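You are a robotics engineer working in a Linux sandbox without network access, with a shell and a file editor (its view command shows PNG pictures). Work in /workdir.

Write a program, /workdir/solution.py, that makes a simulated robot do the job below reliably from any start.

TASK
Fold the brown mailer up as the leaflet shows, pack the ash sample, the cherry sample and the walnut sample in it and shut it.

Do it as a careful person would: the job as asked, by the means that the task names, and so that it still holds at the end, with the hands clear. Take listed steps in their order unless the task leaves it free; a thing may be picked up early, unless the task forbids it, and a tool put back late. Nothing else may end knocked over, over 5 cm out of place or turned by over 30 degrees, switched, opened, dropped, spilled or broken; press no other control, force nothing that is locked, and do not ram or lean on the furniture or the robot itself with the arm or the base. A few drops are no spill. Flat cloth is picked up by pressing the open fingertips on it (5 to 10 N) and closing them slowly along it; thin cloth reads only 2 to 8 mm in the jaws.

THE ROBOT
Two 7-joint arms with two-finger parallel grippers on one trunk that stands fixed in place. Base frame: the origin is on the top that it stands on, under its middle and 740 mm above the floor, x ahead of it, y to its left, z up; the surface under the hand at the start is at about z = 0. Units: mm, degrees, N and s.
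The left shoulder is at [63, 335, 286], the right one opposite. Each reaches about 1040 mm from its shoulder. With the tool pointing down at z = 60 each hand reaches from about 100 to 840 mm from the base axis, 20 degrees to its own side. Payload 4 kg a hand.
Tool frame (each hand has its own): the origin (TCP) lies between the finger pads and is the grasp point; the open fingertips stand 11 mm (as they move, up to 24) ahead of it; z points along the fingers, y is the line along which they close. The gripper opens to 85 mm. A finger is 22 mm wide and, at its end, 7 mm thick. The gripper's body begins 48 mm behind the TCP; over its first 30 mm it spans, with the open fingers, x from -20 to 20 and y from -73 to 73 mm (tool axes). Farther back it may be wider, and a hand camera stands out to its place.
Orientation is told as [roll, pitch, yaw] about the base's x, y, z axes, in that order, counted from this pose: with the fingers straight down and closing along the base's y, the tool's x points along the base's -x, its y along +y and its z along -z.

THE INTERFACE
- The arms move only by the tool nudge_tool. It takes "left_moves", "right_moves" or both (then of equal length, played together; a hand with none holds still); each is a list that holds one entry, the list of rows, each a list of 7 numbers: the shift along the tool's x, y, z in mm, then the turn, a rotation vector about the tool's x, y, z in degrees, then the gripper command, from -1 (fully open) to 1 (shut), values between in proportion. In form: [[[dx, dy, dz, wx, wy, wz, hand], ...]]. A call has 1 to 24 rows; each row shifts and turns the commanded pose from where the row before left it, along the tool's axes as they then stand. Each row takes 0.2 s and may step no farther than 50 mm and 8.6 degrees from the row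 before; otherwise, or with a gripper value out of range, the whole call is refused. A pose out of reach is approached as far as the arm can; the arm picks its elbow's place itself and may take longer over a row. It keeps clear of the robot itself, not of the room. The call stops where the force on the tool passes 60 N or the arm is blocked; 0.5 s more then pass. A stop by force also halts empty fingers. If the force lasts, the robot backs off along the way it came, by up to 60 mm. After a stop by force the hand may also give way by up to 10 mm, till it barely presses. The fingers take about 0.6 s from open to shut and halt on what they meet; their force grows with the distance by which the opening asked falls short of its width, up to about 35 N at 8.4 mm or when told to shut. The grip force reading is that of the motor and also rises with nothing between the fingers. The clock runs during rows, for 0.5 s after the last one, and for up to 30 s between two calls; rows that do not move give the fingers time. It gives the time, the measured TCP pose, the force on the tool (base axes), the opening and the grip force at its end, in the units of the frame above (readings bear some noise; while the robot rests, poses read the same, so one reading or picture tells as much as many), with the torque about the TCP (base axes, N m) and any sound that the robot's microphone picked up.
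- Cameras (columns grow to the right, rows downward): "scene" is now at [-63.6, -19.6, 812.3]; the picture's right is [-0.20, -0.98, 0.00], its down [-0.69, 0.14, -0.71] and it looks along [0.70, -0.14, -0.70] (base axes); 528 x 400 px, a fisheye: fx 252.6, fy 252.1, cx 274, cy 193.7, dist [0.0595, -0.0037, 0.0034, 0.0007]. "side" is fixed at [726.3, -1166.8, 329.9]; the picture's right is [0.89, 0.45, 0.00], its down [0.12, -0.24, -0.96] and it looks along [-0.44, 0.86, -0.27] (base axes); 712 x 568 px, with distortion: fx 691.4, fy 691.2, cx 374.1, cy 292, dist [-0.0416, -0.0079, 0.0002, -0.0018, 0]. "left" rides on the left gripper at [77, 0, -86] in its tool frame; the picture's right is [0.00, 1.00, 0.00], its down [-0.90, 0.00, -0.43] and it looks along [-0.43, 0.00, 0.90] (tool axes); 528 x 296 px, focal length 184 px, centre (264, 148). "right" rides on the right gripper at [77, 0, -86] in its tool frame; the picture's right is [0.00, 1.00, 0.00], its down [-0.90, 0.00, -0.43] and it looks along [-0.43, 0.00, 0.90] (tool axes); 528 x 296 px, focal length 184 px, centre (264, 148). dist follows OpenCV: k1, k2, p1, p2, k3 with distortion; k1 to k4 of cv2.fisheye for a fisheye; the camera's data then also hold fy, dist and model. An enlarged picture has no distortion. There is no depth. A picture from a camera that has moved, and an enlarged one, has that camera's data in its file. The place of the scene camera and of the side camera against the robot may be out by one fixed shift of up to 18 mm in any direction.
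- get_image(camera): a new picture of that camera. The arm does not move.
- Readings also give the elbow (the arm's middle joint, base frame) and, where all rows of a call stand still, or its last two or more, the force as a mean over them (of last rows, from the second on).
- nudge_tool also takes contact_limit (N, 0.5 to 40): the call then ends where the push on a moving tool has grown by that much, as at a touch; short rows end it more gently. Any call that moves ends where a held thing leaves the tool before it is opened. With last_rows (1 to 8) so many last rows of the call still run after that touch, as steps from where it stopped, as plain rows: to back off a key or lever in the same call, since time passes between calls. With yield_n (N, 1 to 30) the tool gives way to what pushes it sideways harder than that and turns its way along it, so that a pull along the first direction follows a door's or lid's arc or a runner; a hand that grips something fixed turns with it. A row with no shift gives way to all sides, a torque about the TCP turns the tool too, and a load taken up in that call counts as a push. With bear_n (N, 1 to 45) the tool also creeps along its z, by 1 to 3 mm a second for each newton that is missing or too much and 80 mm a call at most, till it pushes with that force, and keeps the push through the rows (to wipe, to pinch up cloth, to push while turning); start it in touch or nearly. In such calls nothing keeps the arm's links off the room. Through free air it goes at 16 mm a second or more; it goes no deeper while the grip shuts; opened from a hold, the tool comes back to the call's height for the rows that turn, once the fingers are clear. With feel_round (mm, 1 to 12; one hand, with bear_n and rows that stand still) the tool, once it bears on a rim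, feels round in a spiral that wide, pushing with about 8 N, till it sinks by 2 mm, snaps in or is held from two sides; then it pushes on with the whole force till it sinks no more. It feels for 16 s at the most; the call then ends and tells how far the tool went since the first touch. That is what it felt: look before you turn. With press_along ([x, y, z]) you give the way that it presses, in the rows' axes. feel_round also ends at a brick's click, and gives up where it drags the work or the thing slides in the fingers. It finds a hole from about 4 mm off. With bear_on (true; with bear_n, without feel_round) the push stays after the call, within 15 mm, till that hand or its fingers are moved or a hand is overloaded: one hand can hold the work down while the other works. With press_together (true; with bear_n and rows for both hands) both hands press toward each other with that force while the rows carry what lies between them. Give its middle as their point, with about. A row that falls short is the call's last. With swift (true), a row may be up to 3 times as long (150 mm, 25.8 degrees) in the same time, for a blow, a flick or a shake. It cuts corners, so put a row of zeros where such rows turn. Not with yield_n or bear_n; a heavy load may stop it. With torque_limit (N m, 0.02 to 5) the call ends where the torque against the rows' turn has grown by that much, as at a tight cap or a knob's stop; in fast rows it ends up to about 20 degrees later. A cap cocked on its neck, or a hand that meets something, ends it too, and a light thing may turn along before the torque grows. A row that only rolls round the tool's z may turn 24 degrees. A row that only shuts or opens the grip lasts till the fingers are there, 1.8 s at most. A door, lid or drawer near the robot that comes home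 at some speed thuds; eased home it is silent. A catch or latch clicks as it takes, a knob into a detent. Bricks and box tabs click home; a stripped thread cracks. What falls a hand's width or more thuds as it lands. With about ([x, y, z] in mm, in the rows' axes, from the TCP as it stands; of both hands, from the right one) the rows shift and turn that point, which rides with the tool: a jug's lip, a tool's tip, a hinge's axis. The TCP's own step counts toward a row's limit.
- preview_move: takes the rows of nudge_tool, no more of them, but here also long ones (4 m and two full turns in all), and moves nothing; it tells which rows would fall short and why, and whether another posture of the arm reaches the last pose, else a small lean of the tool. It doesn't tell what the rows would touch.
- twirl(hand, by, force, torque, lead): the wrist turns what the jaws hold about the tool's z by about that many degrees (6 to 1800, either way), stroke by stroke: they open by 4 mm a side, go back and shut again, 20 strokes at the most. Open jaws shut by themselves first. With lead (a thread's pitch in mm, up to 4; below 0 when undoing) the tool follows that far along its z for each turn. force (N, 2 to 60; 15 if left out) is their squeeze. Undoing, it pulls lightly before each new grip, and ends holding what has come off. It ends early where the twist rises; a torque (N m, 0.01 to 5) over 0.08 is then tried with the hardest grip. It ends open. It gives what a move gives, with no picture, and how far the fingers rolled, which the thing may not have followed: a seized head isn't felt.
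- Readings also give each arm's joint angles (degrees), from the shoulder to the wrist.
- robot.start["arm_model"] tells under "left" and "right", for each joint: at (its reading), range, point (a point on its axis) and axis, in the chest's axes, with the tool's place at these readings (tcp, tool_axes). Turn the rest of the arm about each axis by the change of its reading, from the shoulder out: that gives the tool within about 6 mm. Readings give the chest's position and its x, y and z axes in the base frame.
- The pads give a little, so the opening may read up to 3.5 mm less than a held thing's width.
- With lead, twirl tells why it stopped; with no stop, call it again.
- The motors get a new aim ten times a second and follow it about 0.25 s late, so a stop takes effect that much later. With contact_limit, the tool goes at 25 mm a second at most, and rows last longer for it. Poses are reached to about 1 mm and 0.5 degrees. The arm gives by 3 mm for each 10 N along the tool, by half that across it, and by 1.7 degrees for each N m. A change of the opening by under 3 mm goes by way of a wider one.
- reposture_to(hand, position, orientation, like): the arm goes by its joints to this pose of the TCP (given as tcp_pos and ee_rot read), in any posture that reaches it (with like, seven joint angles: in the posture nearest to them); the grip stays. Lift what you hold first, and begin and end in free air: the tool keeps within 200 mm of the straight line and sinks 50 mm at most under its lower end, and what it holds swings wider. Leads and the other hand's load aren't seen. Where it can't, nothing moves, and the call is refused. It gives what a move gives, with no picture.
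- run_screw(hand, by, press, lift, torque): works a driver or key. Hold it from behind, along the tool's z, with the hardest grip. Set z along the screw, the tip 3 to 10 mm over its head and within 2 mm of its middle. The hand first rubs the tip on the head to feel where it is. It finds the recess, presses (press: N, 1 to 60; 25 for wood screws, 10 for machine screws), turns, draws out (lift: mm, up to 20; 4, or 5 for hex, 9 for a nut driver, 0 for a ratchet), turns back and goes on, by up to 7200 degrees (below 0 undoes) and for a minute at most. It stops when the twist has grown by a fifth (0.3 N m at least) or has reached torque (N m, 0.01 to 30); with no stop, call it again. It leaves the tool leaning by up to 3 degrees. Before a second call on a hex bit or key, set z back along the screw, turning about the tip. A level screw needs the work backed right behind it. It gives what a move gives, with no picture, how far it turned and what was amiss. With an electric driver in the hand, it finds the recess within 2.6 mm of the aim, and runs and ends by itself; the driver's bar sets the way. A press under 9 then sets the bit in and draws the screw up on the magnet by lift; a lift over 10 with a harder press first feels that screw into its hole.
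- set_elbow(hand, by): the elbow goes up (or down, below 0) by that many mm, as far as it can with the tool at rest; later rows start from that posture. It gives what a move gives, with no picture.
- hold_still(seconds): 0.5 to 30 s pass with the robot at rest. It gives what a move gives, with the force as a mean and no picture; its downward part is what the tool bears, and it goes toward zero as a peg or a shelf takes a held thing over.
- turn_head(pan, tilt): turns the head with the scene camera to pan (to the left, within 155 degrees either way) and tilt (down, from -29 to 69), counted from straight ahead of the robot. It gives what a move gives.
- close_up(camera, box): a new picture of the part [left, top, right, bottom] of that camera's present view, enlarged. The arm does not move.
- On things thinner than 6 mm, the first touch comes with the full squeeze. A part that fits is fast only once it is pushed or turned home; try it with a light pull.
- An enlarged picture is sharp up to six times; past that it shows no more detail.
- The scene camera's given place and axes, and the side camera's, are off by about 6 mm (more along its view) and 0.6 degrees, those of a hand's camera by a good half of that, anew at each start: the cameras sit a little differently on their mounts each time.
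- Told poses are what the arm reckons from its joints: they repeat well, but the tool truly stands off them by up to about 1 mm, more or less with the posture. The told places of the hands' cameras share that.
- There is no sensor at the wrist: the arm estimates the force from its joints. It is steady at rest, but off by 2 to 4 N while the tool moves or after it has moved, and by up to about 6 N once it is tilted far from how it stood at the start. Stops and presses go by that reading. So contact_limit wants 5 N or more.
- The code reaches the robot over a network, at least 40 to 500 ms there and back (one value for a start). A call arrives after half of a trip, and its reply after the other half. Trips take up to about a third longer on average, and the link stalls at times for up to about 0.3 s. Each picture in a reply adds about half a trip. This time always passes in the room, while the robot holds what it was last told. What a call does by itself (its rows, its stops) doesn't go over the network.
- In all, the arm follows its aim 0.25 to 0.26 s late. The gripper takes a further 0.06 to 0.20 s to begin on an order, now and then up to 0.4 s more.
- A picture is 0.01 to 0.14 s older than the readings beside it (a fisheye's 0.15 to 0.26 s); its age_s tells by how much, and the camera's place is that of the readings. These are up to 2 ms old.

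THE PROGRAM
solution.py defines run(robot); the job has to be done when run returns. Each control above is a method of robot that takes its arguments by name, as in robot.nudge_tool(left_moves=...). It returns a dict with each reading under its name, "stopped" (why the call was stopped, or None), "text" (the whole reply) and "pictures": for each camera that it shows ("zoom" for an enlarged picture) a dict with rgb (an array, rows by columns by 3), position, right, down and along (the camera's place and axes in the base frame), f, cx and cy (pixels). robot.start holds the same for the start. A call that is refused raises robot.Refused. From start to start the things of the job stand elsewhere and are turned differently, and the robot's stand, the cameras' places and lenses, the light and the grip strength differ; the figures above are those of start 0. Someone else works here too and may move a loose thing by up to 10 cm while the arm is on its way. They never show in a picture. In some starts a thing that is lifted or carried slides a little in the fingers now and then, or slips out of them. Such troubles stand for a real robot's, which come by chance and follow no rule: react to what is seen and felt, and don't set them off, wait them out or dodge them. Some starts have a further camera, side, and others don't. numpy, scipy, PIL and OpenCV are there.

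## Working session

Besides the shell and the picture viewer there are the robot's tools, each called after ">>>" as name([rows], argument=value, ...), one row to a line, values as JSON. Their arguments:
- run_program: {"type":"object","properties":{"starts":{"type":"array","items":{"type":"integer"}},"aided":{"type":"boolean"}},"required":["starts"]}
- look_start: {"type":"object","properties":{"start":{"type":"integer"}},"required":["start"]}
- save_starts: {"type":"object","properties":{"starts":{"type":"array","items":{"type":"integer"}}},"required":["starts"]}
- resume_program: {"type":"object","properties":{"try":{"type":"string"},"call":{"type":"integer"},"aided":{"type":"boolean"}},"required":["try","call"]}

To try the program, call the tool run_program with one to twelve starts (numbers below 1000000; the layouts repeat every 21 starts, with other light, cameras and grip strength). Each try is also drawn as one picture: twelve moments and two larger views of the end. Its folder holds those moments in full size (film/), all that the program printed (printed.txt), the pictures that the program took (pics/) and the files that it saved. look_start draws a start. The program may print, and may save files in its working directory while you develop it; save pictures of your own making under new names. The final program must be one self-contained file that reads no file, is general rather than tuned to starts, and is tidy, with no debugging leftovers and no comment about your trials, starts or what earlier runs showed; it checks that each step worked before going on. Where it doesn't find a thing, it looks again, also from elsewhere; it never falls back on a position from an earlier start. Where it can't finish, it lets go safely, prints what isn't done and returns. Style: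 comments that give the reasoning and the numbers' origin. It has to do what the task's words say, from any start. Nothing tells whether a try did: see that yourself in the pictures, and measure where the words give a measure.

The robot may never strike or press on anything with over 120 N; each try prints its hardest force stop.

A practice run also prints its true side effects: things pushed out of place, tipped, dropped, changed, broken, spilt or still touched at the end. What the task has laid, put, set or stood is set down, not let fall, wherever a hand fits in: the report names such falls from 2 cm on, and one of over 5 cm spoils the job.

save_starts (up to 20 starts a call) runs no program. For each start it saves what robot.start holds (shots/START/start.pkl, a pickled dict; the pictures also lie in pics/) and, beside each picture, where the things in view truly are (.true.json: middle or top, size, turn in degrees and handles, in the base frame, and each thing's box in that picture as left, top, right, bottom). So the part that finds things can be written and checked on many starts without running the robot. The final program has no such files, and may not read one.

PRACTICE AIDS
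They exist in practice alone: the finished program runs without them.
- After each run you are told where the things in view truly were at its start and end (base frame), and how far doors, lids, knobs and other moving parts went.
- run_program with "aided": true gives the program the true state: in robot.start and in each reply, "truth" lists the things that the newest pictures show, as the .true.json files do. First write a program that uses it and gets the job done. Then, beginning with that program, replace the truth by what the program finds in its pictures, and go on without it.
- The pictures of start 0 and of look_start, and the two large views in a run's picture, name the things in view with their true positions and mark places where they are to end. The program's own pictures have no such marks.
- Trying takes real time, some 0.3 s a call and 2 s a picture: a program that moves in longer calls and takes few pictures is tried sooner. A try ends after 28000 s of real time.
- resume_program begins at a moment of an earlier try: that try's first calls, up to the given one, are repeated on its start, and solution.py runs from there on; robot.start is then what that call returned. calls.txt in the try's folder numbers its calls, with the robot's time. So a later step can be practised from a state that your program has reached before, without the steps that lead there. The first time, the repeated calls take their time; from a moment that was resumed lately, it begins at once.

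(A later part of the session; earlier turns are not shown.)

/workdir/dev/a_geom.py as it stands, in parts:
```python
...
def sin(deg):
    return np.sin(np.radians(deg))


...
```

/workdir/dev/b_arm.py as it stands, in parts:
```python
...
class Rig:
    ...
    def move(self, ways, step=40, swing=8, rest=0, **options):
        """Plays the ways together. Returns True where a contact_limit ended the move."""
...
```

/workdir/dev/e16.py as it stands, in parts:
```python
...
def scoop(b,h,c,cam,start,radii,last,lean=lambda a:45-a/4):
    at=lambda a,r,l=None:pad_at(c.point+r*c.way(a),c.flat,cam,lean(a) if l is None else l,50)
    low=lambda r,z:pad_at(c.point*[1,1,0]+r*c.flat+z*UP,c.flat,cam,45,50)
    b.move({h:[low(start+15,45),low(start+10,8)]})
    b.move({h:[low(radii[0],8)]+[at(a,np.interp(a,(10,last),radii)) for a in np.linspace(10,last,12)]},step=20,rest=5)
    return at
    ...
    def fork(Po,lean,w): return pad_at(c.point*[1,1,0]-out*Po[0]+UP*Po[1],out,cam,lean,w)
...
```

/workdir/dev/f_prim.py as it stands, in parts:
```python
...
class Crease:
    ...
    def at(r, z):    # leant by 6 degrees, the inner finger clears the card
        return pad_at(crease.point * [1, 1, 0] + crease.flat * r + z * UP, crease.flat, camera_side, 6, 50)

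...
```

```bash
cd /workdir && ls && cat mk.sh && cat dev/a_geom.py dev/b_arm.py
```

```text
__pycache__
dev
dry.py
mk.sh
pics
pr.sh
runs
sh.py
shots
show_truth.py
solution.py
start0
#!/bin/bash
# usage: mk.sh name ... (dev files, without .py) ; a_geom b_arm z_dev are always included
cd /workdir; (echo "RUNID=$(date +%s)"; cat dev/a_geom.py dev/b_arm.py; for f in "$@"; do cat dev/$f.py; done; cat dev/z_dev.py) > solution.py; python3 -m py_compile solution.py
import math

import numpy as np
import cv2
from scipy.spatial.transform import Rotation

# ---------------------------------------------------------------- geometry

HANDS = ("left", "right")
UP = np.array([0., 0., 1.])
FINGERS_DOWN = np.diag([-1., 1., -1.])    # the tool's axes at [0, 0, 0]


def vec(*a):
    return np.array(a, float)


def unit(v):
    return np.asarray(v, float) / (np.linalg.norm(v) + 1e-12)


def cos(deg):
    return np.cos(np.radians(deg))


def sin(deg):
    return np.sin(np.radians(deg))


def wrap(deg):
    return (deg + 180) % 360 - 180


def heading(v):
    return np.degrees(np.arctan2(v[1], v[0]))


def toward(deg):
    return vec(cos(deg), sin(deg), 0)


def turn(axis, deg):
    return Rotation.from_rotvec(unit(axis) * np.radians(deg)).as_matrix()


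def angle_between(R0, R1):
    return np.degrees(Rotation.from_matrix(R0.T @ R1).magnitude())


def tool(camera_side, lean_to=UP, lean=0):
    """Fingers down, camera toward `camera_side`; then the wrist is leant toward `lean_to`."""
    x = unit(camera_side)
    R = np.column_stack([x, np.cross(-UP, x), -UP])
    return turn(np.cross(UP, lean_to), lean) @ R if lean else R


class Frame:
    """A place and a heading on the table."""

    def __init__(self, centre, yaw):
        self.c, self.yaw, self.M = vec(centre[0], centre[1], 0), float(wrap(yaw)), turn(UP, yaw)
        self.U, self.V = self.M.T[:2]

    def __call__(self, u, v, z=0):
        return self.c + self.M @ vec(u, v, z)

    def out(self, points):
        return self.c + np.asarray(points, float) @ self.M.T

    def local(self, points):
        return (np.asarray(points, float) - self.c) @ self.M


# The table runs obliquely past the robot: these point to its back and along it to the right.
BACK, ALONG = toward(45), toward(-45)


def st(back, along):
    return back * BACK + along * ALONG


# ---------------------------------------------------------------- the arms

# Shoulder, link lengths and joint senses are read off robot.start["arm_model"].
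SHOULDER = {"left": vec(60, 330, 286), "right": vec(60, -330, 286)}
SENSE = {"left": vec(-1, 1, 1, 1, 1, 1, 1), "right": vec(1, 1, -1, 1, -1, 1, -1)}
RANGE = np.array([[-175, 175], [-126, 126], [-175, 175], [2, 145], [-175, 175], [-117, 117], [-175, 175]])
UPPER_ARM, FOREARM, WRIST_TO_TCP = 420.8, 314.4, 309.5
TIP = 23.8    # the shut fingertips stand this far ahead of the TCP


def arm_points(hand, p, R, swivel=0):
    """Shoulder, elbow and wrist for a tool pose (swivel 0: elbow at its highest), or None."""
    S, W = SHOULDER[hand], p - WRIST_TO_TCP * R[:, 2]
    d = np.linalg.norm(W - S)
    if not 245 < d < UPPER_ARM + FOREARM - 1:    # 245: the elbow's limit of 145 degrees
        return None
    n = (W - S) / d
    along = (UPPER_ARM ** 2 - FOREARM ** 2 + d * d) / (2 * d)
    return S, S + along * n + np.sqrt(UPPER_ARM ** 2 - along ** 2) * (turn(n, swivel) @ unit(UP - n * n[2])), W


def joints(hand, p, R, swivel=0, flip=False):
    """Joint angles for a tool pose, or None where it is out of reach."""
    points = arm_points(hand, p, R, swivel)
    if points is None:
        return None
    S, E, W = points
    q, M = [], np.eye(3)
    for link, flipped in ((E - S, False), (W - E, False), (R[:, 2], flip)):
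        d = M.T @ unit(link)
        roll, bend = heading(d), np.degrees(np.arccos(np.clip(d[2], -1, 1)))
        q += [roll + 180, -bend] if flipped else [roll, bend]
        M = M @ turn(UP, q[-2]) @ turn([0, 1, 0], q[-1])
    return wrap(vec(*q, heading(-M.T @ R[:, 0])) * SENSE[hand])


def spare(q):
    """Degrees left to the nearest joint limit."""
    return -99. if q is None else float(np.minimum(q - RANGE[:, 0], RANGE[:, 1] - q).min())


class Trouble(Exception):
    """A step did not come out as it should."""


class Rig:
    """Moves the hands through poses given in the base frame, and checks that they got there."""

    def __init__(self, robot):
        self.robot, self.now = robot, robot.start
        self.aim = {h: self.pose(h) for h in HANDS}    # rows count from the commanded pose
        self.opening = {h: float(np.clip(self.width(h), 0, 85)) for h in HANDS}

    def pose(self, hand):
        R = Rotation.from_euler("xyz", self.now[hand + "_ee_rot"], degrees=True).as_matrix()
        return vec(*self.now[hand + "_tcp_pos"]), R @ FINGERS_DOWN

    def force(self, hand):
        return vec(*self.now[hand + "_wrist_force"])

    def width(self, hand):
        return self.now[hand + "_gripper_width"]

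    def call(self, control, **arguments):
        reply = getattr(self.robot, control)(**arguments)
        if "left_tcp_pos" in reply:
            self.now = reply
        return reply

    def rows(self, ways, step, swing):
        """Rows for one or both hands. A way is a list of (position, axes[, opening])."""
        rows = {h: [] for h in ways}
        state = {h: (*self.aim[h], self.opening[h]) for h in ways}
        for i in range(max(map(len, ways.values()))):
            goals, count = {}, 1
            for h, way in ways.items():
                p, R, *w = way[min(i, len(way) - 1)]
                goals[h] = (p, R, w[0] if w else state[h][2])
                count = max(count, np.linalg.norm(p - state[h][0]) / step, angle_between(state[h][1], R) / swing)
            count = int(np.ceil(count - 1e-6))
            for h, (p, R, w) in goals.items():
                p0, axes, w0 = state[h]
                spin = Rotation.from_matrix(axes.T @ R).as_rotvec() / count
                for k in range(1, count + 1):
                    grip = np.clip(1 - (w0 + (w - w0) * k / count) / 42.5, -1, 1)
                    rows[h].append([float(x) for x in (*axes.T @ (p - p0) / count, *np.degrees(spin), grip)])
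                    axes = axes @ Rotation.from_rotvec(spin).as_matrix()
                state[h] = (p, R, w)
        return rows, state

    def move(self, ways, step=40, swing=8, rest=0, **options):
        """Plays the ways together. Returns True where a contact_limit ended the move."""
        rows, goal = self.rows(ways, step, swing)
        for h in rows:
            rows[h] += [[0.] * 6 + rows[h][-1][6:]] * rest
        for first in range(0, len(next(iter(rows.values()))), 24):
            reply = self.call("nudge_tool", **{h + "_moves": [r[first:first + 24]] for h, r in rows.items()}, **options)
            short = "out of reach" in reply["text"]
            if reply["stopped"] or short:
                for h in ways:
                    p = self.pose(h)[0]
                    if "as far along" in (reply["stopped"] or "") and len(ways[h]) == 1:
                        line = unit(goal[h][0] - self.aim[h][0])    # the aim stays on the rows' line
                        self.aim[h] = (self.aim[h][0] + line * ((p - self.aim[h][0]) @ line), goal[h][1])
                    else:
                        self.aim[h] = self.pose(h)
                    self.opening[h] = goal[h][2]
                if "contact_limit" in options and not short:
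                    return True
                raise Trouble("the %s hand stopped short: %s" % (" and ".join(ways), reply["stopped"] or "out of reach"))
        for h in ways:
            self.aim[h], self.opening[h] = goal[h][:2], goal[h][2]
        return False

    def to(self, hand, p, R=None, opening=None, **options):
        R = self.aim[hand][1] if R is None else R
        return self.move({hand: [(p, R, self.opening[hand] if opening is None else opening)]}, **options)

    def by(self, hand, shift, **options):
        return self.to(hand, self.aim[hand][0] + shift, **options)

    def grip(self, hand, opening):
        self.to(hand, self.aim[hand][0], opening=opening)

    def posture(self, hand, p, R, swivel=0):
        """Goes by the joints, into the posture with the elbow up and the most room to the limits."""
        like = max((joints(hand, p, R, swivel, flip) for flip in (False, True)), key=spare)
        if like is None:
            raise Trouble("a pose of the %s hand is out of reach" % hand)
        self.call("reposture_to", hand=hand, position=p.tolist(), like=like.tolist(),
                  orientation=Rotation.from_matrix(R @ FINGERS_DOWN).as_euler("xyz", degrees=True).tolist())
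        there = self.pose(hand)
        if np.linalg.norm(there[0] - p) > 5 or angle_between(there[1], R) > 3:
            self.aim[hand] = there
            raise Trouble("the %s arm did not reach its posture" % hand)
        self.aim[hand] = (p, R)
```

```bash
cd /workdir && cat dev/c_blank.py dev/d_steer.py dev/f_prim.py
```

```text
# ---------------------------------------------------------------- the mailer

# The mailer's own frame: u along its base, v toward the lid, origin under the base's middle.
# All measures were taken from enlarged pictures of the blank. The card is 3 thick.
HALF_OUTLINE = vec((0, -129.5), (101, -129.5), (133, -125), (157, -112), (157, -62), (173, -62), (179, -59),
                   (245, -55), (245, 55), (179, 59), (173, 62), (157, 62), (157, 112), (133, 125), (101, 127.5),
                   (101, 134), (110, 137), (125, 149), (140, 167), (152, 185), (152, 223), (93, 244.5),
                   (89, 251), (89, 295), (84, 306), (72, 311.5))
OUTLINE = np.vstack([HALF_OUTLINE, HALF_OUTLINE[:0:-1] * [-1, 1]])

# Where it is folded: both hands reach all of it, and the lid's wings clear the right arm's foot.
STATION = Frame(st(30, 440), 150)
MAST = vec(-5, 0, 0)


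def densely(outline, gap):
    ends = zip(outline, np.roll(outline, -1, 0))
    return np.vstack([np.linspace(a, b, int(np.linalg.norm(b - a) / gap) + 1, endpoint=False) for a, b in ends])


def off_segment(P, A, B):
    """Distance of the points P from the segments A-B."""
    k = np.clip(((P - A) * (B - A)).sum(-1) / ((B - A) ** 2).sum(-1), 0, 1)
    return np.linalg.norm(P - A - k[..., None] * (B - A), axis=-1)


# ---------------------------------------------------------------- steering the flat blank

# A fingertip grips the card no better than the table does, so the blank cannot be dragged by
# pressing on it. Two fingertips in opposite notches of its outline hold it captive without any
# force. Each notch: its corner, and the headings in which its two edges face.
NOTCHES = {"front": ((157, -62), (0, -90)), "back": ((157, 62), (0, 90)),
           "wing": ((98.5, 127.7), (85, -51)), "tuck": ((91, 245), (0, 70))}
OPPOSITE = [("back", "front"), ("tuck", "front"), ("wing", "front"), ("wing", "wing"), ("tuck", "wing")]
CAGES = sorted({pair[::order] for a, b in OPPOSITE for side in (1, -1) for order in (1, -1)
                for pair in [((a, side), (b, -side))]})
PIVOT = vec(0, 53, 0)    # middle of the smallest circle round the blank


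def notch(name, side, out=0, tip_heading=None):
    """Where the middle of the shut tips (22 by 13) stands in a notch, or `out` mm before that."""
    corner, faces = NOTCHES[name]
    normals = np.array([toward(a)[:2] * [side, 1] for a in faces])
    if tip_heading is None:
        clear = [12, 12]
    else:
        clear = 1 + 11 * abs(normals @ toward(tip_heading)[:2]) + 6.5 * abs(normals @ toward(tip_heading + 90)[:2])
    return vec(*(np.multiply(corner, [side, 1]) + np.linalg.solve(normals, clear) + out * unit(normals.sum(0))), 0)


def needed_lean(hand, P):
    """Degrees by which the wrist must lean toward its shoulder (below 0: away) to put the tips at P."""
    d = np.linalg.norm((P - SHOULDER[hand])[..., :2], axis=-1)
    return np.degrees(np.arcsin(np.clip((d - np.clip(d, 275, 705)) / (WRIST_TO_TCP + TIP), -1, 1)))


def tips_at(P, R):
    """The pose that puts the middle of the shut fingertips over P and their lowest corner at its height."""
    lowest = min((R @ vec(x, y, TIP))[2] for x in (-10, 10) for y in (-6, 6))
    return P - vec(*(R[:2, 2] * TIP), lowest), R, 0


def reaching(hand, P, camera_side):
    """Shut fingertips at P, as upright as the arm's reach allows."""
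    return tips_at(P, tool(camera_side, unit((SHOULDER[hand] - P) * [1, 1, 0]), needed_lean(hand, P)))


class Route:
    """Cost to the station from every pose on a grid (back, along, yaw), for every cage."""
    STEP, SWING, NEW_CAGE = 15., 7.5, 12.

    def __init__(self, leaflet_foot):
        goal = STATION.out(PIVOT)
        self.axes = [goal @ BACK + self.STEP * np.arange(-13, 4), goal @ ALONG + self.STEP * np.arange(-9, 12),
                     STATION.yaw + np.arange(0, 360, self.SWING)]
        back, along, yaw = np.meshgrid(*self.axes, indexing="ij")
        pivots = back[..., None] * BACK + along[..., None] * ALONG
        c, s = cos(yaw)[..., None], sin(yaw)[..., None]

        def placed(point):
            u, v = point[0] - PIVOT[0], point[1] - PIVOT[1]
            return pivots + c * vec(u, v, 0) + s * vec(-v, u, 0)

        def gap(P, Q):
            return np.linalg.norm((P - Q)[..., :2], axis=-1)

        # Tight poses and leaning hands are dear but not barred, so that any start can be left.
        room = np.min([np.minimum(leaflet_foot - placed(p) @ BACK, gap(placed(p), MAST) - 60)
                       for p in densely(OUTLINE, 40)], axis=0)
        foot = {h: SHOULDER[h] * [1, 1, 0] for h in HANDS}
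        tolls = []
        for cage in CAGES:
            L, R = (placed(notch(*n, out=10)) for n in cage)
            lean = np.maximum(needed_lean("left", L), -needed_lean("right", R))
            free = ((lean < 16) & (gap(R, foot["right"]) < 700) & (gap(L, MAST) > 170)
                    & (np.maximum(L @ BACK, R @ BACK) < leaflet_foot - 55)
                    # 165: a hand with its camera beside the other arm's links
                    & (off_segment(L, foot["right"], R) > 165) & (off_segment(R, foot["left"], L) > 200)
                    & (off_segment(foot["right"], foot["left"], L) > 165))
            tolls.append(np.where(free, 1 + lean / 6 + np.where(room > 15, 0, 25 - room), np.inf))
        self.toll = np.array(tolls, np.float32)
        self.moves = [m for m in np.ndindex(3, 3, 3) if m != (1, 1, 1)]
        self.cost, before = np.full(self.toll.shape, np.inf, np.float32), None
        self.cost[:, 13, 9, 0] = np.where(np.isfinite(self.toll[:, 13, 9, 0]), 0, np.inf)
        while not np.array_equal(self.cost, before):
            before = self.cost
            cost = np.minimum(before, self.onward().min(0))
            self.cost = np.where(np.isfinite(self.toll), np.minimum(cost, cost.min(0) + self.NEW_CAGE), np.inf)

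    def onward(self):
        """The cost by way of each neighbouring pose."""
        wide = np.pad(self.cost, [(0, 0), (1, 1), (1, 1), (0, 0)], constant_values=np.inf)
        wide, n = np.pad(wide, [(0, 0)] * 3 + [(1, 1)], "wrap"), self.cost.shape
        return np.array([wide[:, i:i + n[1], j:j + n[2], k:k + n[3]] + math.hypot(i - 1, j - 1, k - 1) * self.toll
                         for i, j, k in self.moves])

    def frame(self, cell):
        back, along, yaw = (axis[i] for axis, i in zip(self.axes, cell))
        return Frame(st(back, along) - turn(UP, yaw) @ PIVOT, yaw)

    def strokes(self, blank):
        """[(cage, poses)] that take the blank to the station."""
        P = blank.out(PIVOT)
        back, along, yaw = np.meshgrid(*self.axes, indexing="ij")
        off = np.sqrt(((back - P @ BACK) ** 2 + (along - P @ ALONG) ** 2) / self.STEP ** 2
                      + (wrap(yaw - blank.yaw) / self.SWING) ** 2)
        entry = np.where(off < 1.5, self.cost.min(0) + 3 * off, np.inf)    # by way of a grid pose close by
        if not np.isfinite(entry.min()):
            raise Trouble("the mailer lies where the hands cannot steer it")
        cell = np.unravel_index(entry.argmin(), entry.shape)
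        onward, strokes = self.onward(), []
        while not strokes or self.cost[(slice(None), *cell)].min() > 0:
            cage, poses = self.cost[(slice(None), *cell)].argmin(), [self.frame(cell)]
            while 0 < self.cost[(cage, *cell)] > onward[(slice(None), cage, *cell)].min() - 1e-3:
                i, j, k = self.moves[onward[(slice(None), cage, *cell)].argmin()]
                cell = (cell[0] + i - 1, cell[1] + j - 1, (cell[2] + k - 1) % len(self.axes[2]))
                poses.append(self.frame(cell))
            strokes.append((CAGES[cage], poses if strokes else [blank] + poses))
        return strokes


CAMERA_SIDE = -30    # heading of both hand cameras while steering: away from shoulders and leaflet


def stroke(rig, cage, poses):
    """Closes the cage round the blank, takes it through the poses and opens the cage again."""
    def ways(steps):
        return {h: [reaching(h, blank.out(notch(*n, out, CAMERA_SIDE - blank.yaw)) + z * UP, toward(CAMERA_SIDE))
                    for blank, out, z in steps] for h, n in zip(HANDS, cage)}

    # The tips' corners are rounded, so they must graze the table to meet the card squarely.
    rig.move(ways([(poses[0], 22, 70), (poses[0], 22, 8)]))
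    rig.move(ways([(poses[0], 22, -.2), (poses[0], 0, -.2)]), step=8)
    rig.move(ways([(blank, 0, -.2) for blank in poses[1:]]), step=22)
    rig.move(ways([(poses[-1], 8, 1), (poses[-1], 8, 70)]))


# ---------------------------------------------------------------- folding: the single moves

# Corners of the two shut fingertips, from the middle of their end face (tool axes).
TIP_CORNERS = np.array([(a * x, b * y, z) for x, y, z in ((9, 6.5, 0), (11, 6.5, -3), (8, 12.6, -7))
                        for a in (1, -1) for b in (1, -1)])


def ahead(opening):
    """How far the tips stand ahead of the TCP: they swing on 57 mm links (11 open, 23.8 shut)."""
    return np.sqrt(57.15 ** 2 - (opening / 2 - 6.2) ** 2) - 33


def pad_at(P, out, camera_side, lean, opening):
    """The pose that puts the end of the outer finger's pad at P; the fingers part along `out`."""
    R = tool(camera_side, out, lean)
    return P - R @ vec(0, np.sign(R[:, 1] @ out) * opening / 2, ahead(opening)), R, opening


class Crease:
    """A point on a crease, the way its panel lies when flat, and the way it rises."""

    def __init__(self, point, flat, rise=UP):
        self.point, self.flat, self.rise = point, flat, rise

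    def way(self, angle):
        return self.flat * cos(angle) + self.rise * sin(angle)

    def push(self, angle, radius, R):
        """The pose in which the shut tips touch the panel's outer face."""
        normal = self.way(angle + 90)
        tip = self.point + radius * self.way(angle) - (1.5 + (TIP_CORNERS @ R.T @ normal).max()) * normal
        return tip - TIP * R[:, 2], R, 0

    def angle(self, p, R):
        """The panel's angle while the shut tips push it."""
        angles = np.arange(0, 180, .25)
        gaps = [abs((self.push(a, 0, R)[0] - p) @ self.way(a + 90)) for a in angles]
        return angles[np.argmin(gaps)]


def hold_down(rig, hand, P, R, over, force=30):
    """Presses the shut tips on the card at P, coming down from `over` mm above."""
    p = tips_at(P, R)[0]
    rig.move({hand: [(p + over * UP, R, 0), (p + 12 * UP, R)]})
    rig.to(hand, p - 2 * UP, step=6)
    rig.call("nudge_tool", **{hand + "_moves": [[[0, 0, 0, 0, 0, 0, 1]] * 4]},
             bear_n=force, bear_on=True, press_along=(R.T @ -UP).tolist())


def lift_off(rig, hand, height, way=UP):
    rig.by(hand, 25 * way)
    rig.aim[hand] = rig.pose(hand)    # the press had shifted the aim
    rig.by(hand, (height - 25) * way)


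def pry(rig, hand, crease, length, camera_side, angle):
    """Lifts a flat panel by friction on its cut edge; no fingertip can get under it.
    It takes 5 N on the edge, that is 4.5 mm of the arm's give; 7 mm leaves a margin."""
    def at(r, z):    # leant by 6 degrees, the inner finger clears the card
        return pad_at(crease.point * [1, 1, 0] + crease.flat * r + z * UP, crease.flat, camera_side, 6, 50)

    def give(along):
        return (rig.pose(hand)[0] - rig.aim[hand][0]) @ along

    rig.move({hand: [at(length + 10, 45), at(length + 10, 6), at(length + 7, 2)]})
    r = length - 7
    rig.move({hand: [at(length + 5, -1.5), at(r, -1.5)]}, step=4)
    for _ in range(3):
        if give(crease.flat) > 5.5:
            break
        r -= 7 - give(crease.flat)
        rig.move({hand: [at(r, -1.5)]}, step=4)
    shift = r + 7 - length
    rig.say(f'edge give {give(crease.flat):.1f} shift {shift:.1f}', [hand])
    radius = lambda a: length - 7 + a / 30    # less squeeze as the pad comes to bear the panel
    rig.move({hand: [at(shift + radius(a) * cos(a), radius(a) * sin(a)) for a in np.arange(0, angle + 1, 5)]}, rest=5)
    rig.say(f'lifted give {give(crease.way(angle)):.1f}', [hand])
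    top = (length + 4) * sin(angle)
    return at, top


def sweep(rig, hand, crease, radius, first, last, R, again=3):
    """Pushes a panel round its crease and holds it there while the crease takes its set."""
    axes = R if callable(R) else lambda a: R
    rig.move({hand: [crease.push(a, radius, axes(a)) for a in np.linspace(first, last, int((last - first) / 10) + 2)]}, step=20)
    aim = last
    for _ in range(3):    # the arm gives
        short = last - crease.angle(*rig.pose(hand))
        rig.say(f'short {short:.1f}', [hand])
        if short < 1.5 or aim > last + 15:
            break
        aim += 1.2 * short
        rig.move({hand: [crease.push(aim, radius, axes(last))]})
    for _ in range(again):
        rig.move({hand: [crease.push(aim - back, radius, axes(last)) for back in (12, 24, 12, 0)]}, rest=4)
```

```bash
cd /workdir && cat dev/z_dev.py dev/e8.py dev/e16.py && cat dry.py
```

```text
import os, traceback, builtins
from PIL import Image
def variant():
    for k in range(100):
        try: os.close(os.open(f'/tmp/var_{RUNID}_{k}',os.O_CREAT|os.O_EXCL)); return k
        except FileExistsError: pass
def print(*a):
    with open('log.txt','a') as f: f.write(' '.join(str(x) for x in a)+'\n')
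def dproject(cam,P):
    d=np.asarray(P,float)-np.array(cam['position'])
    x=d@np.array(cam['right']); y=d@np.array(cam['down']); z=d@np.array(cam['along'])
    a,b=x/z,y/z
    if cam.get('model')=='fisheye':
        r=np.hypot(x,y)+1e-9; th=np.arctan2(r,z); k=cam['dist']
        td=th*(1+k[0]*th**2+k[1]*th**4+k[2]*th**6+k[3]*th**8)
        a,b=x/r*td,y/r*td
    return cam['cx']+cam['f']*a,cam['cy']+cam.get('fy',cam['f'])*b
class Dev(Rig):
    def __init__(s,robot):
        s.truth={}; s.n=0; s.cams={}; s.B=None; s.ncall=0
        super().__init__(robot); s.note(robot.start)
    def note(s,r):
        if r.get('truth'): s.fresh=[t['name'] for t in r['truth']]
        for t in (r.get('truth') or []): s.truth[t['name']]=t
    def call(s,control,**a):
        r=super().call(control,**a); s.note(r); s.ncall+=1
        for l in r['text'].split('\n'):
            if any(w in l.lower() for w in('click','thud','sound','crack','hear')): print('   SOUND',l[:150])
        return r
    def say(s,tag,hands=HANDS,q=False):
        f=lambda v:' '.join(f'{x:.1f}' for x in v)
        B=s.B or Frame((0,0),0)
        print(tag,f"#{s.ncall} t{s.now['clock']:.0f}",' | '.join(f"{h[0]} {f(B.local(s.pose(h)[0]))} F {f(s.force(h)@B.M)} w{s.width(h):.0f}"+(f" q{np.round(s.now[h+'_joint angles']).astype(int).tolist()}" if q else '') for h in hands))
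    def save(s,c,tag):
        s.n+=1
        im=c['rgb'].copy(); cv2.putText(im,tag,(4,16),0,.55,(255,255,0),2)
        Image.fromarray(im).save(f's{s.n:02d}_{tag}.png')
    def pic(s,cam,tag=None):
        c=s.call('get_image',camera=cam)['pictures'][cam]
        if tag: s.save(c,tag)
        return c
    def look(s,tag,at=(0,0,60),half=260,cam='side'):
        if cam not in s.cams: s.cams[cam]=s.robot.start.get('pictures',{}).get(cam) or s.pic(cam)
        c=s.cams[cam]; P=s.B(*at)
        u,v=dproject(c,P); k=c['f']*half/np.linalg.norm(P-c['position'])
        H,W=c['rgb'].shape[:2]
        box=[int(max(0,u-k)),int(max(0,v-k*H/W)),int(min(W,u+k)),int(min(H,v+k*H/W))]
        z=s.call('close_up',camera=cam,box=box)['pictures']['zoom']
        s.save(z,tag); s.angles(tag)
    def angles(s,tag=''):
        if 'brown mailer' not in s.truth: return
        ab=lambda n:''.join(w[0].upper() if w in('left','right') else w[:3] for w in n.split()[2:] if w not in('wall','flap'))
        m=s.truth['brown mailer']; d=s.B.local(vec(*m['centre']))
        print('  >',tag,' '.join(f"{ab(n)}={t['now']:.0f}"+('' if n in s.fresh else '?') for n,t in s.truth.items() if 'now' in t and abs(t['now'])>1.5),f"| box {d[0]:.0f} {d[1]:.0f} {d[2]:.0f} yaw {wrap(m['yaw']-s.B.yaw):.0f} tilt {m['tilt']}")
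    def truebox(s):
        t=s.truth['brown mailer']; s.B=Frame(t['centre'],t['yaw']); return s.B
def run(robot):
    try: main(Dev(robot))
    except Exception: print(traceback.format_exc()[-900:])
np.set_printoptions(precision=1,suppress=True)
def tostation(b):
    b.move({h:[(b.aim[h][0]*[1,1,0]+340*UP,b.aim[h][1],0)] for h in HANDS})
    for h,p in (('right',st(0,600)),('left',st(100,280))):
        b.posture(h,p+320*UP,tool(toward(CAMERA_SIDE)))
    route=Route(225)
    for i in range(6):
        B=b.truebox()
        if np.linalg.norm(B.c-STATION.c)<12 and abs(wrap(B.yaw-STATION.yaw))<4: break
        cage,poses=route.strokes(B)[0]
        stroke(b,cage,poses); b.B=poses[-1]; b.say(str(cage),q=True); b.look('stroke')
def front_wall(b,B):
    U,V=B.U,B.V; lk=lambda t:b.look(t,at=(0,0,60),half=200)
    hold_down(b,'right',B(-75,50,3),tool(-U,V,20),70)
    h='left'; b.to(h,B(120,-140,100))
    at,top=pry(b,h,Crease(B(-70,-61.5,1.5),-V),68,-U,80)
    b.move({h:[at(25,top),at(75,top+10)]})
    c=Crease(B(55,-61.5,1.5),-V); R=tool(-U,-V,15)
    b.move({h:[(B(55,-150,105),R,0),c.push(20,82,R)]})
    sweep(b,h,c,52,25,145,R); lk('front')
    b.move({h:[c.push(a,58,R) for a in (130,115,100,85,70)]+[(B(55,-110,130),R)]}); lift_off(b,'right',100); lk('free')
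def scoop(b,h,c,cam,start,radii,last,lean=lambda a:45-a/4):
    at=lambda a,r,l=None:pad_at(c.point+r*c.way(a),c.flat,cam,lean(a) if l is None else l,50)
    low=lambda r,z:pad_at(c.point*[1,1,0]+r*c.flat+z*UP,c.flat,cam,45,50)
    b.move({h:[low(start+15,45),low(start+10,8)]})
    b.move({h:[low(radii[0],8)]+[at(a,np.interp(a,(10,last),radii)) for a in np.linspace(10,last,12)]},step=20,rest=5)
    return at
def back_wall(b,B):
    U,V=B.U,B.V; lk=lambda t:b.look(t,at=(0,90,100),half=260)
    h='right'; b.to(h,B(-70,290,110))
    hold_down(b,'left',B(-50,-25,3),tool(-V,-V,12),110); b.say('hold',q=True)
    at,top=pry(b,h,Crease(B(-55,250.4,1.5),V),61,-U,70); lk('pried')
    c=Crease(B(-60,61.5,1.5),V); R=lambda lean:tool(-U,V,lean)
    b.move({h:[at(30,top),at(80,top)]})
    at=scoop(b,h,c,-U,250,(212,200),85); lk('scooped')
    b.move({h:[at(70,215),at(55,245),at(42,285,45)]+[c.push(a,r,R(55)) for a,r in ((22,285),(12,200))]}); lk('free')
    b.move({h:[c.push(18,110,R(55)),c.push(32,62,R(55))]},step=25); lk('in')
    c=Crease(B(-70,61.5,1.5),V)
    sweep(b,h,c,52,42,147,lambda a:R(55-a/14)); lk('back'); b.say('held',q=True)
    b.move({h:[c.push(a,55,R(55-a/14)) for a in range(130,60,-15)]+[c.push(25,150,R(55))]}); lk('free')
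def ear(b,h,B,side,end,lk):
    out,inward=side*B.U,-end*B.V
    c=Crease(B(side*100,end*62.3,12),out,inward)
    def R(a):
        sl=20 if end<0 else np.interp(a,(0,120),(-5,25))
        d=out*cos(sl)+inward*sin(sl); cam=np.cross(UP,d); cam=cam*np.sign(cam@-B.V)
        return tool(cam,d,45)
    p=c.push(-30,55,R(0))
    b.move({h:[(p[0]+40*out+70*UP,p[1],0),(p[0]+30*out,p[1]),p]})
    sweep(b,h,c,44,-20,152,R); lk('ear')
    b.move({h:[c.push(a,44,R(a)) for a in range(135,60,-15)]+[c.push(60,70,R(60))]}); b.by(h,60*out+70*UP); lk('free')
def side_wall(b,h,B,side):
    out=side*B.U; cam=-B.V; lk=lambda t:b.look(t,at=(side*110,0,60),half=150)
    at,top=pry(b,h,Crease(B(side*175.8,0,1.5),out),69,cam,70); lk('pried')
    b.move({h:[at(32,top),at(85,top)]})
    c=Crease(B(side*103,-5,1.5),out)
    at=scoop(b,h,c,cam,142,(102,92),70); lk('scooped')
    def fork(Po,lean,w): return pad_at(c.point*[1,1,0]-out*Po[0]+UP*Po[1],out,cam,lean,w)
    b.move({h:[at(55,105),at(40,135,45),fork((-135,14),55,66)]}); lk('free')
    b.move({h:[fork((-47*cos(a)-1.5*sin(a),1.5+47*sin(a)),55,66) for a in range(15,91,15)]},step=20); lk('up'); b.say('up',[h],q=True)
    for way in([(60,47),(75,47),(90,47)],[(105,47),(120,46),(135,41)],[(150,36),(165,34)]):
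        poses=[]
        for phi,z in way:
            Pi=vec(7.2*sin(phi/2)+45*sin(phi)+1.5*-cos(phi),70.7+7.2*cos(phi/2)+45*cos(phi)+1.5*sin(phi)); d=Pi-(-1.5,z)
            poses.append(fork((-1.5,z),max(0,heading(d)),np.linalg.norm(d)))
        b.move({h:poses},step=10,swing=5); lk(f'roll{phi}'); b.say('roll',[h])
    b.move({h:[fork((-1.5,34),0,15),fork((-1.5,34),0,10)]}); b.grip(h,0); lk('pinch'); b.say('pinch',[h])
    b.grip(h,30); b.by(h,80*UP); lk('free')
def main(b):
    tostation(b); B=b.truebox()
    b.move({'right':[(b.aim['right'][0]+30*UP,tool(-B.U)),(B(-75,120,110),tool(-B.U))]})
    front_wall(b,B); B=b.truebox(); back_wall(b,B); B=b.truebox()
    lift_off(b,'left',25); hold_down(b,'left',B(65,-5,3),tool(-B.V,-B.V,8),22)
    b.to('right',B(-260,200,120)); b.say('EARS',q=True)
    lk=lambda t:b.look(t,at=(-110,0,60),half=150)
    ear(b,'right',B,-1,1,lk); ear(b,'right',B,-1,-1,lk); b.say('SIDE',q=True)
    side_wall(b,'right',b.truebox(),-1)
"""kinematic dry run of solution.py: python3 dry.py start [station]"""
import sys,os,pickle,copy,runpy,tempfile,numpy as np
from scipy.spatial.transform import Rotation as Rot
sys.path.insert(0,'/workdir/dev'); from util import truth
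G=runpy.run_path('/workdir/solution.py')
class Refused(Exception): pass
class Mock:
    Refused=Refused
    def __init__(s,n,station):
        s.start=pickle.load(open(f'/workdir/shots/{n}/start.pkl','rb')); s.tr=truth(n)
        if station: s.tr['brown mailer'].update(centre=list(G['STATION'].c),yaw=G['STATION'].yaw)
        s.start['truth']=list(s.tr.values()); s.r={k:v for k,v in s.start.items() if k not in('pictures','truth')}
        s.r.update(stopped=None,text='')
        s.P={h:[np.array(s.r[h+'_tcp_pos'],float),G['FINGERS_DOWN'].copy()] for h in('left','right')}; s.bad=set(); s.n=0
    def reply(s,**k):
        s.n+=1
        for h,(p,R) in s.P.items():
            s.r[h+'_tcp_pos']=list(p); s.r[h+'_ee_rot']=list(Rot.from_matrix(R@G['FINGERS_DOWN']).as_euler('xyz',degrees=True))
            q=max((G['joints'](h,p,R,0,f) for f in(0,1)),key=G['spare'])
            if q is not None: s.r[h+'_joint angles']=list(q)
        return dict(s.r,**k)
    def chk(s,h):
        p,R=s.P[h]; m=max(G['spare'](G['joints'](h,p,R,0,f)) for f in(0,1))
        if m<2 and (s.n,h) not in s.bad: s.bad.add((s.n,h)); print('DRY call',s.n+1,h,'margin',round(m),p.round(),'wrist dist',round(np.linalg.norm(p-309.5*R[:,2]-G['SHOULDER'][h])))
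    def nudge_tool(s,left_moves=None,right_moves=None,contact_limit=None,**k):
        stop=None
        for h,m in(('left',left_moves),('right',right_moves)):
            if not m: continue
            assert 1<=len(m[0])<=24
            for r in m[0]:
                r=np.array(r); assert np.linalg.norm(r[:3])<=50.01 and (np.linalg.norm(r[3:6])<=8.61 or abs(r[5])<=24 and np.linalg.norm(r[:5])<1e-6) and abs(r[6])<=1,r
                p,R=s.P[h]; s.P[h]=[p+R@r[:3],R@Rot.from_rotvec(np.radians(r[3:6])).as_matrix()]; s.chk(h)
                s.r[h+'_gripper_width']=(1-r[6])*42.5
            n=len(m[0])
        s.r['clock']+=.2*n+.7
        return s.reply(stopped=stop)
    def reposture_to(s,hand,position,orientation,like=None):
        s.P[hand]=[np.array(position),Rot.from_euler('xyz',orientation,degrees=True).as_matrix()@G['FINGERS_DOWN']]; s.chk(hand); s.r['clock']+=5; return s.reply()
    def get_image(s,camera): return s.reply(pictures={camera:copy.deepcopy(s.start['pictures'][camera])},truth=list(s.tr.values()))
    def close_up(s,camera,box): return s.reply(pictures={'zoom':copy.deepcopy(s.start['pictures'][camera])},truth=list(s.tr.values()))
    def hold_still(s,seconds): return s.reply()
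    def set_elbow(s,hand,by): return s.reply()
    def turn_head(s,pan,tilt): return s.reply()
os.chdir(tempfile.mkdtemp()); m=Mock(int(sys.argv[1]),len(sys.argv)>2); G['run'](m)
if os.path.exists('log.txt'):
    t=open('log.txt').read(); print(t if os.environ.get('V') else t[t.index('Traceback'):] if 'Traceback' in t else t[-600:] if 'File "' in t else 'ok')
print('calls',m.n,'clock',round(m.r['clock']))
```

```bash
cd /workdir && python3 - <<'E'
s=open('dev/e16.py').read()
s=s.replace("def scoop(b,h,c,cam,start,radii,last,lean=lambda a:45-a/4):","def scoop(b,h,c,cam,start,radii,last,l0=45):\n    lean=lambda a:l0-a/4")
s=s.replace("c.flat,cam,45,50)\n    b.move({h:[low(start+15","c.flat,cam,l0,50)\n    b.move({h:[low(start+15")
s=s.replace("at=scoop(b,h,c,cam,142,(102,92),70)","at=scoop(b,h,c,cam,142,(102,92),70,36)")
s=s.replace("at(40,135,45),fork((-135,14),55,66)","at(40,135,30),fork((-125,14),40,66)")
s=s.replace("1.5+47*sin(a)),55,66) for a in range(15,91,15)","1.5+47*sin(a)),40+a/6,66) for a in range(15,91,15)")
open('dev/e16.py','w').write(s)
E
./mk.sh c_blank d_steer f_prim e8 e16 && timeout 300 python3 dry.py 17 1
```

```text
ok
calls 103 clock 174
```

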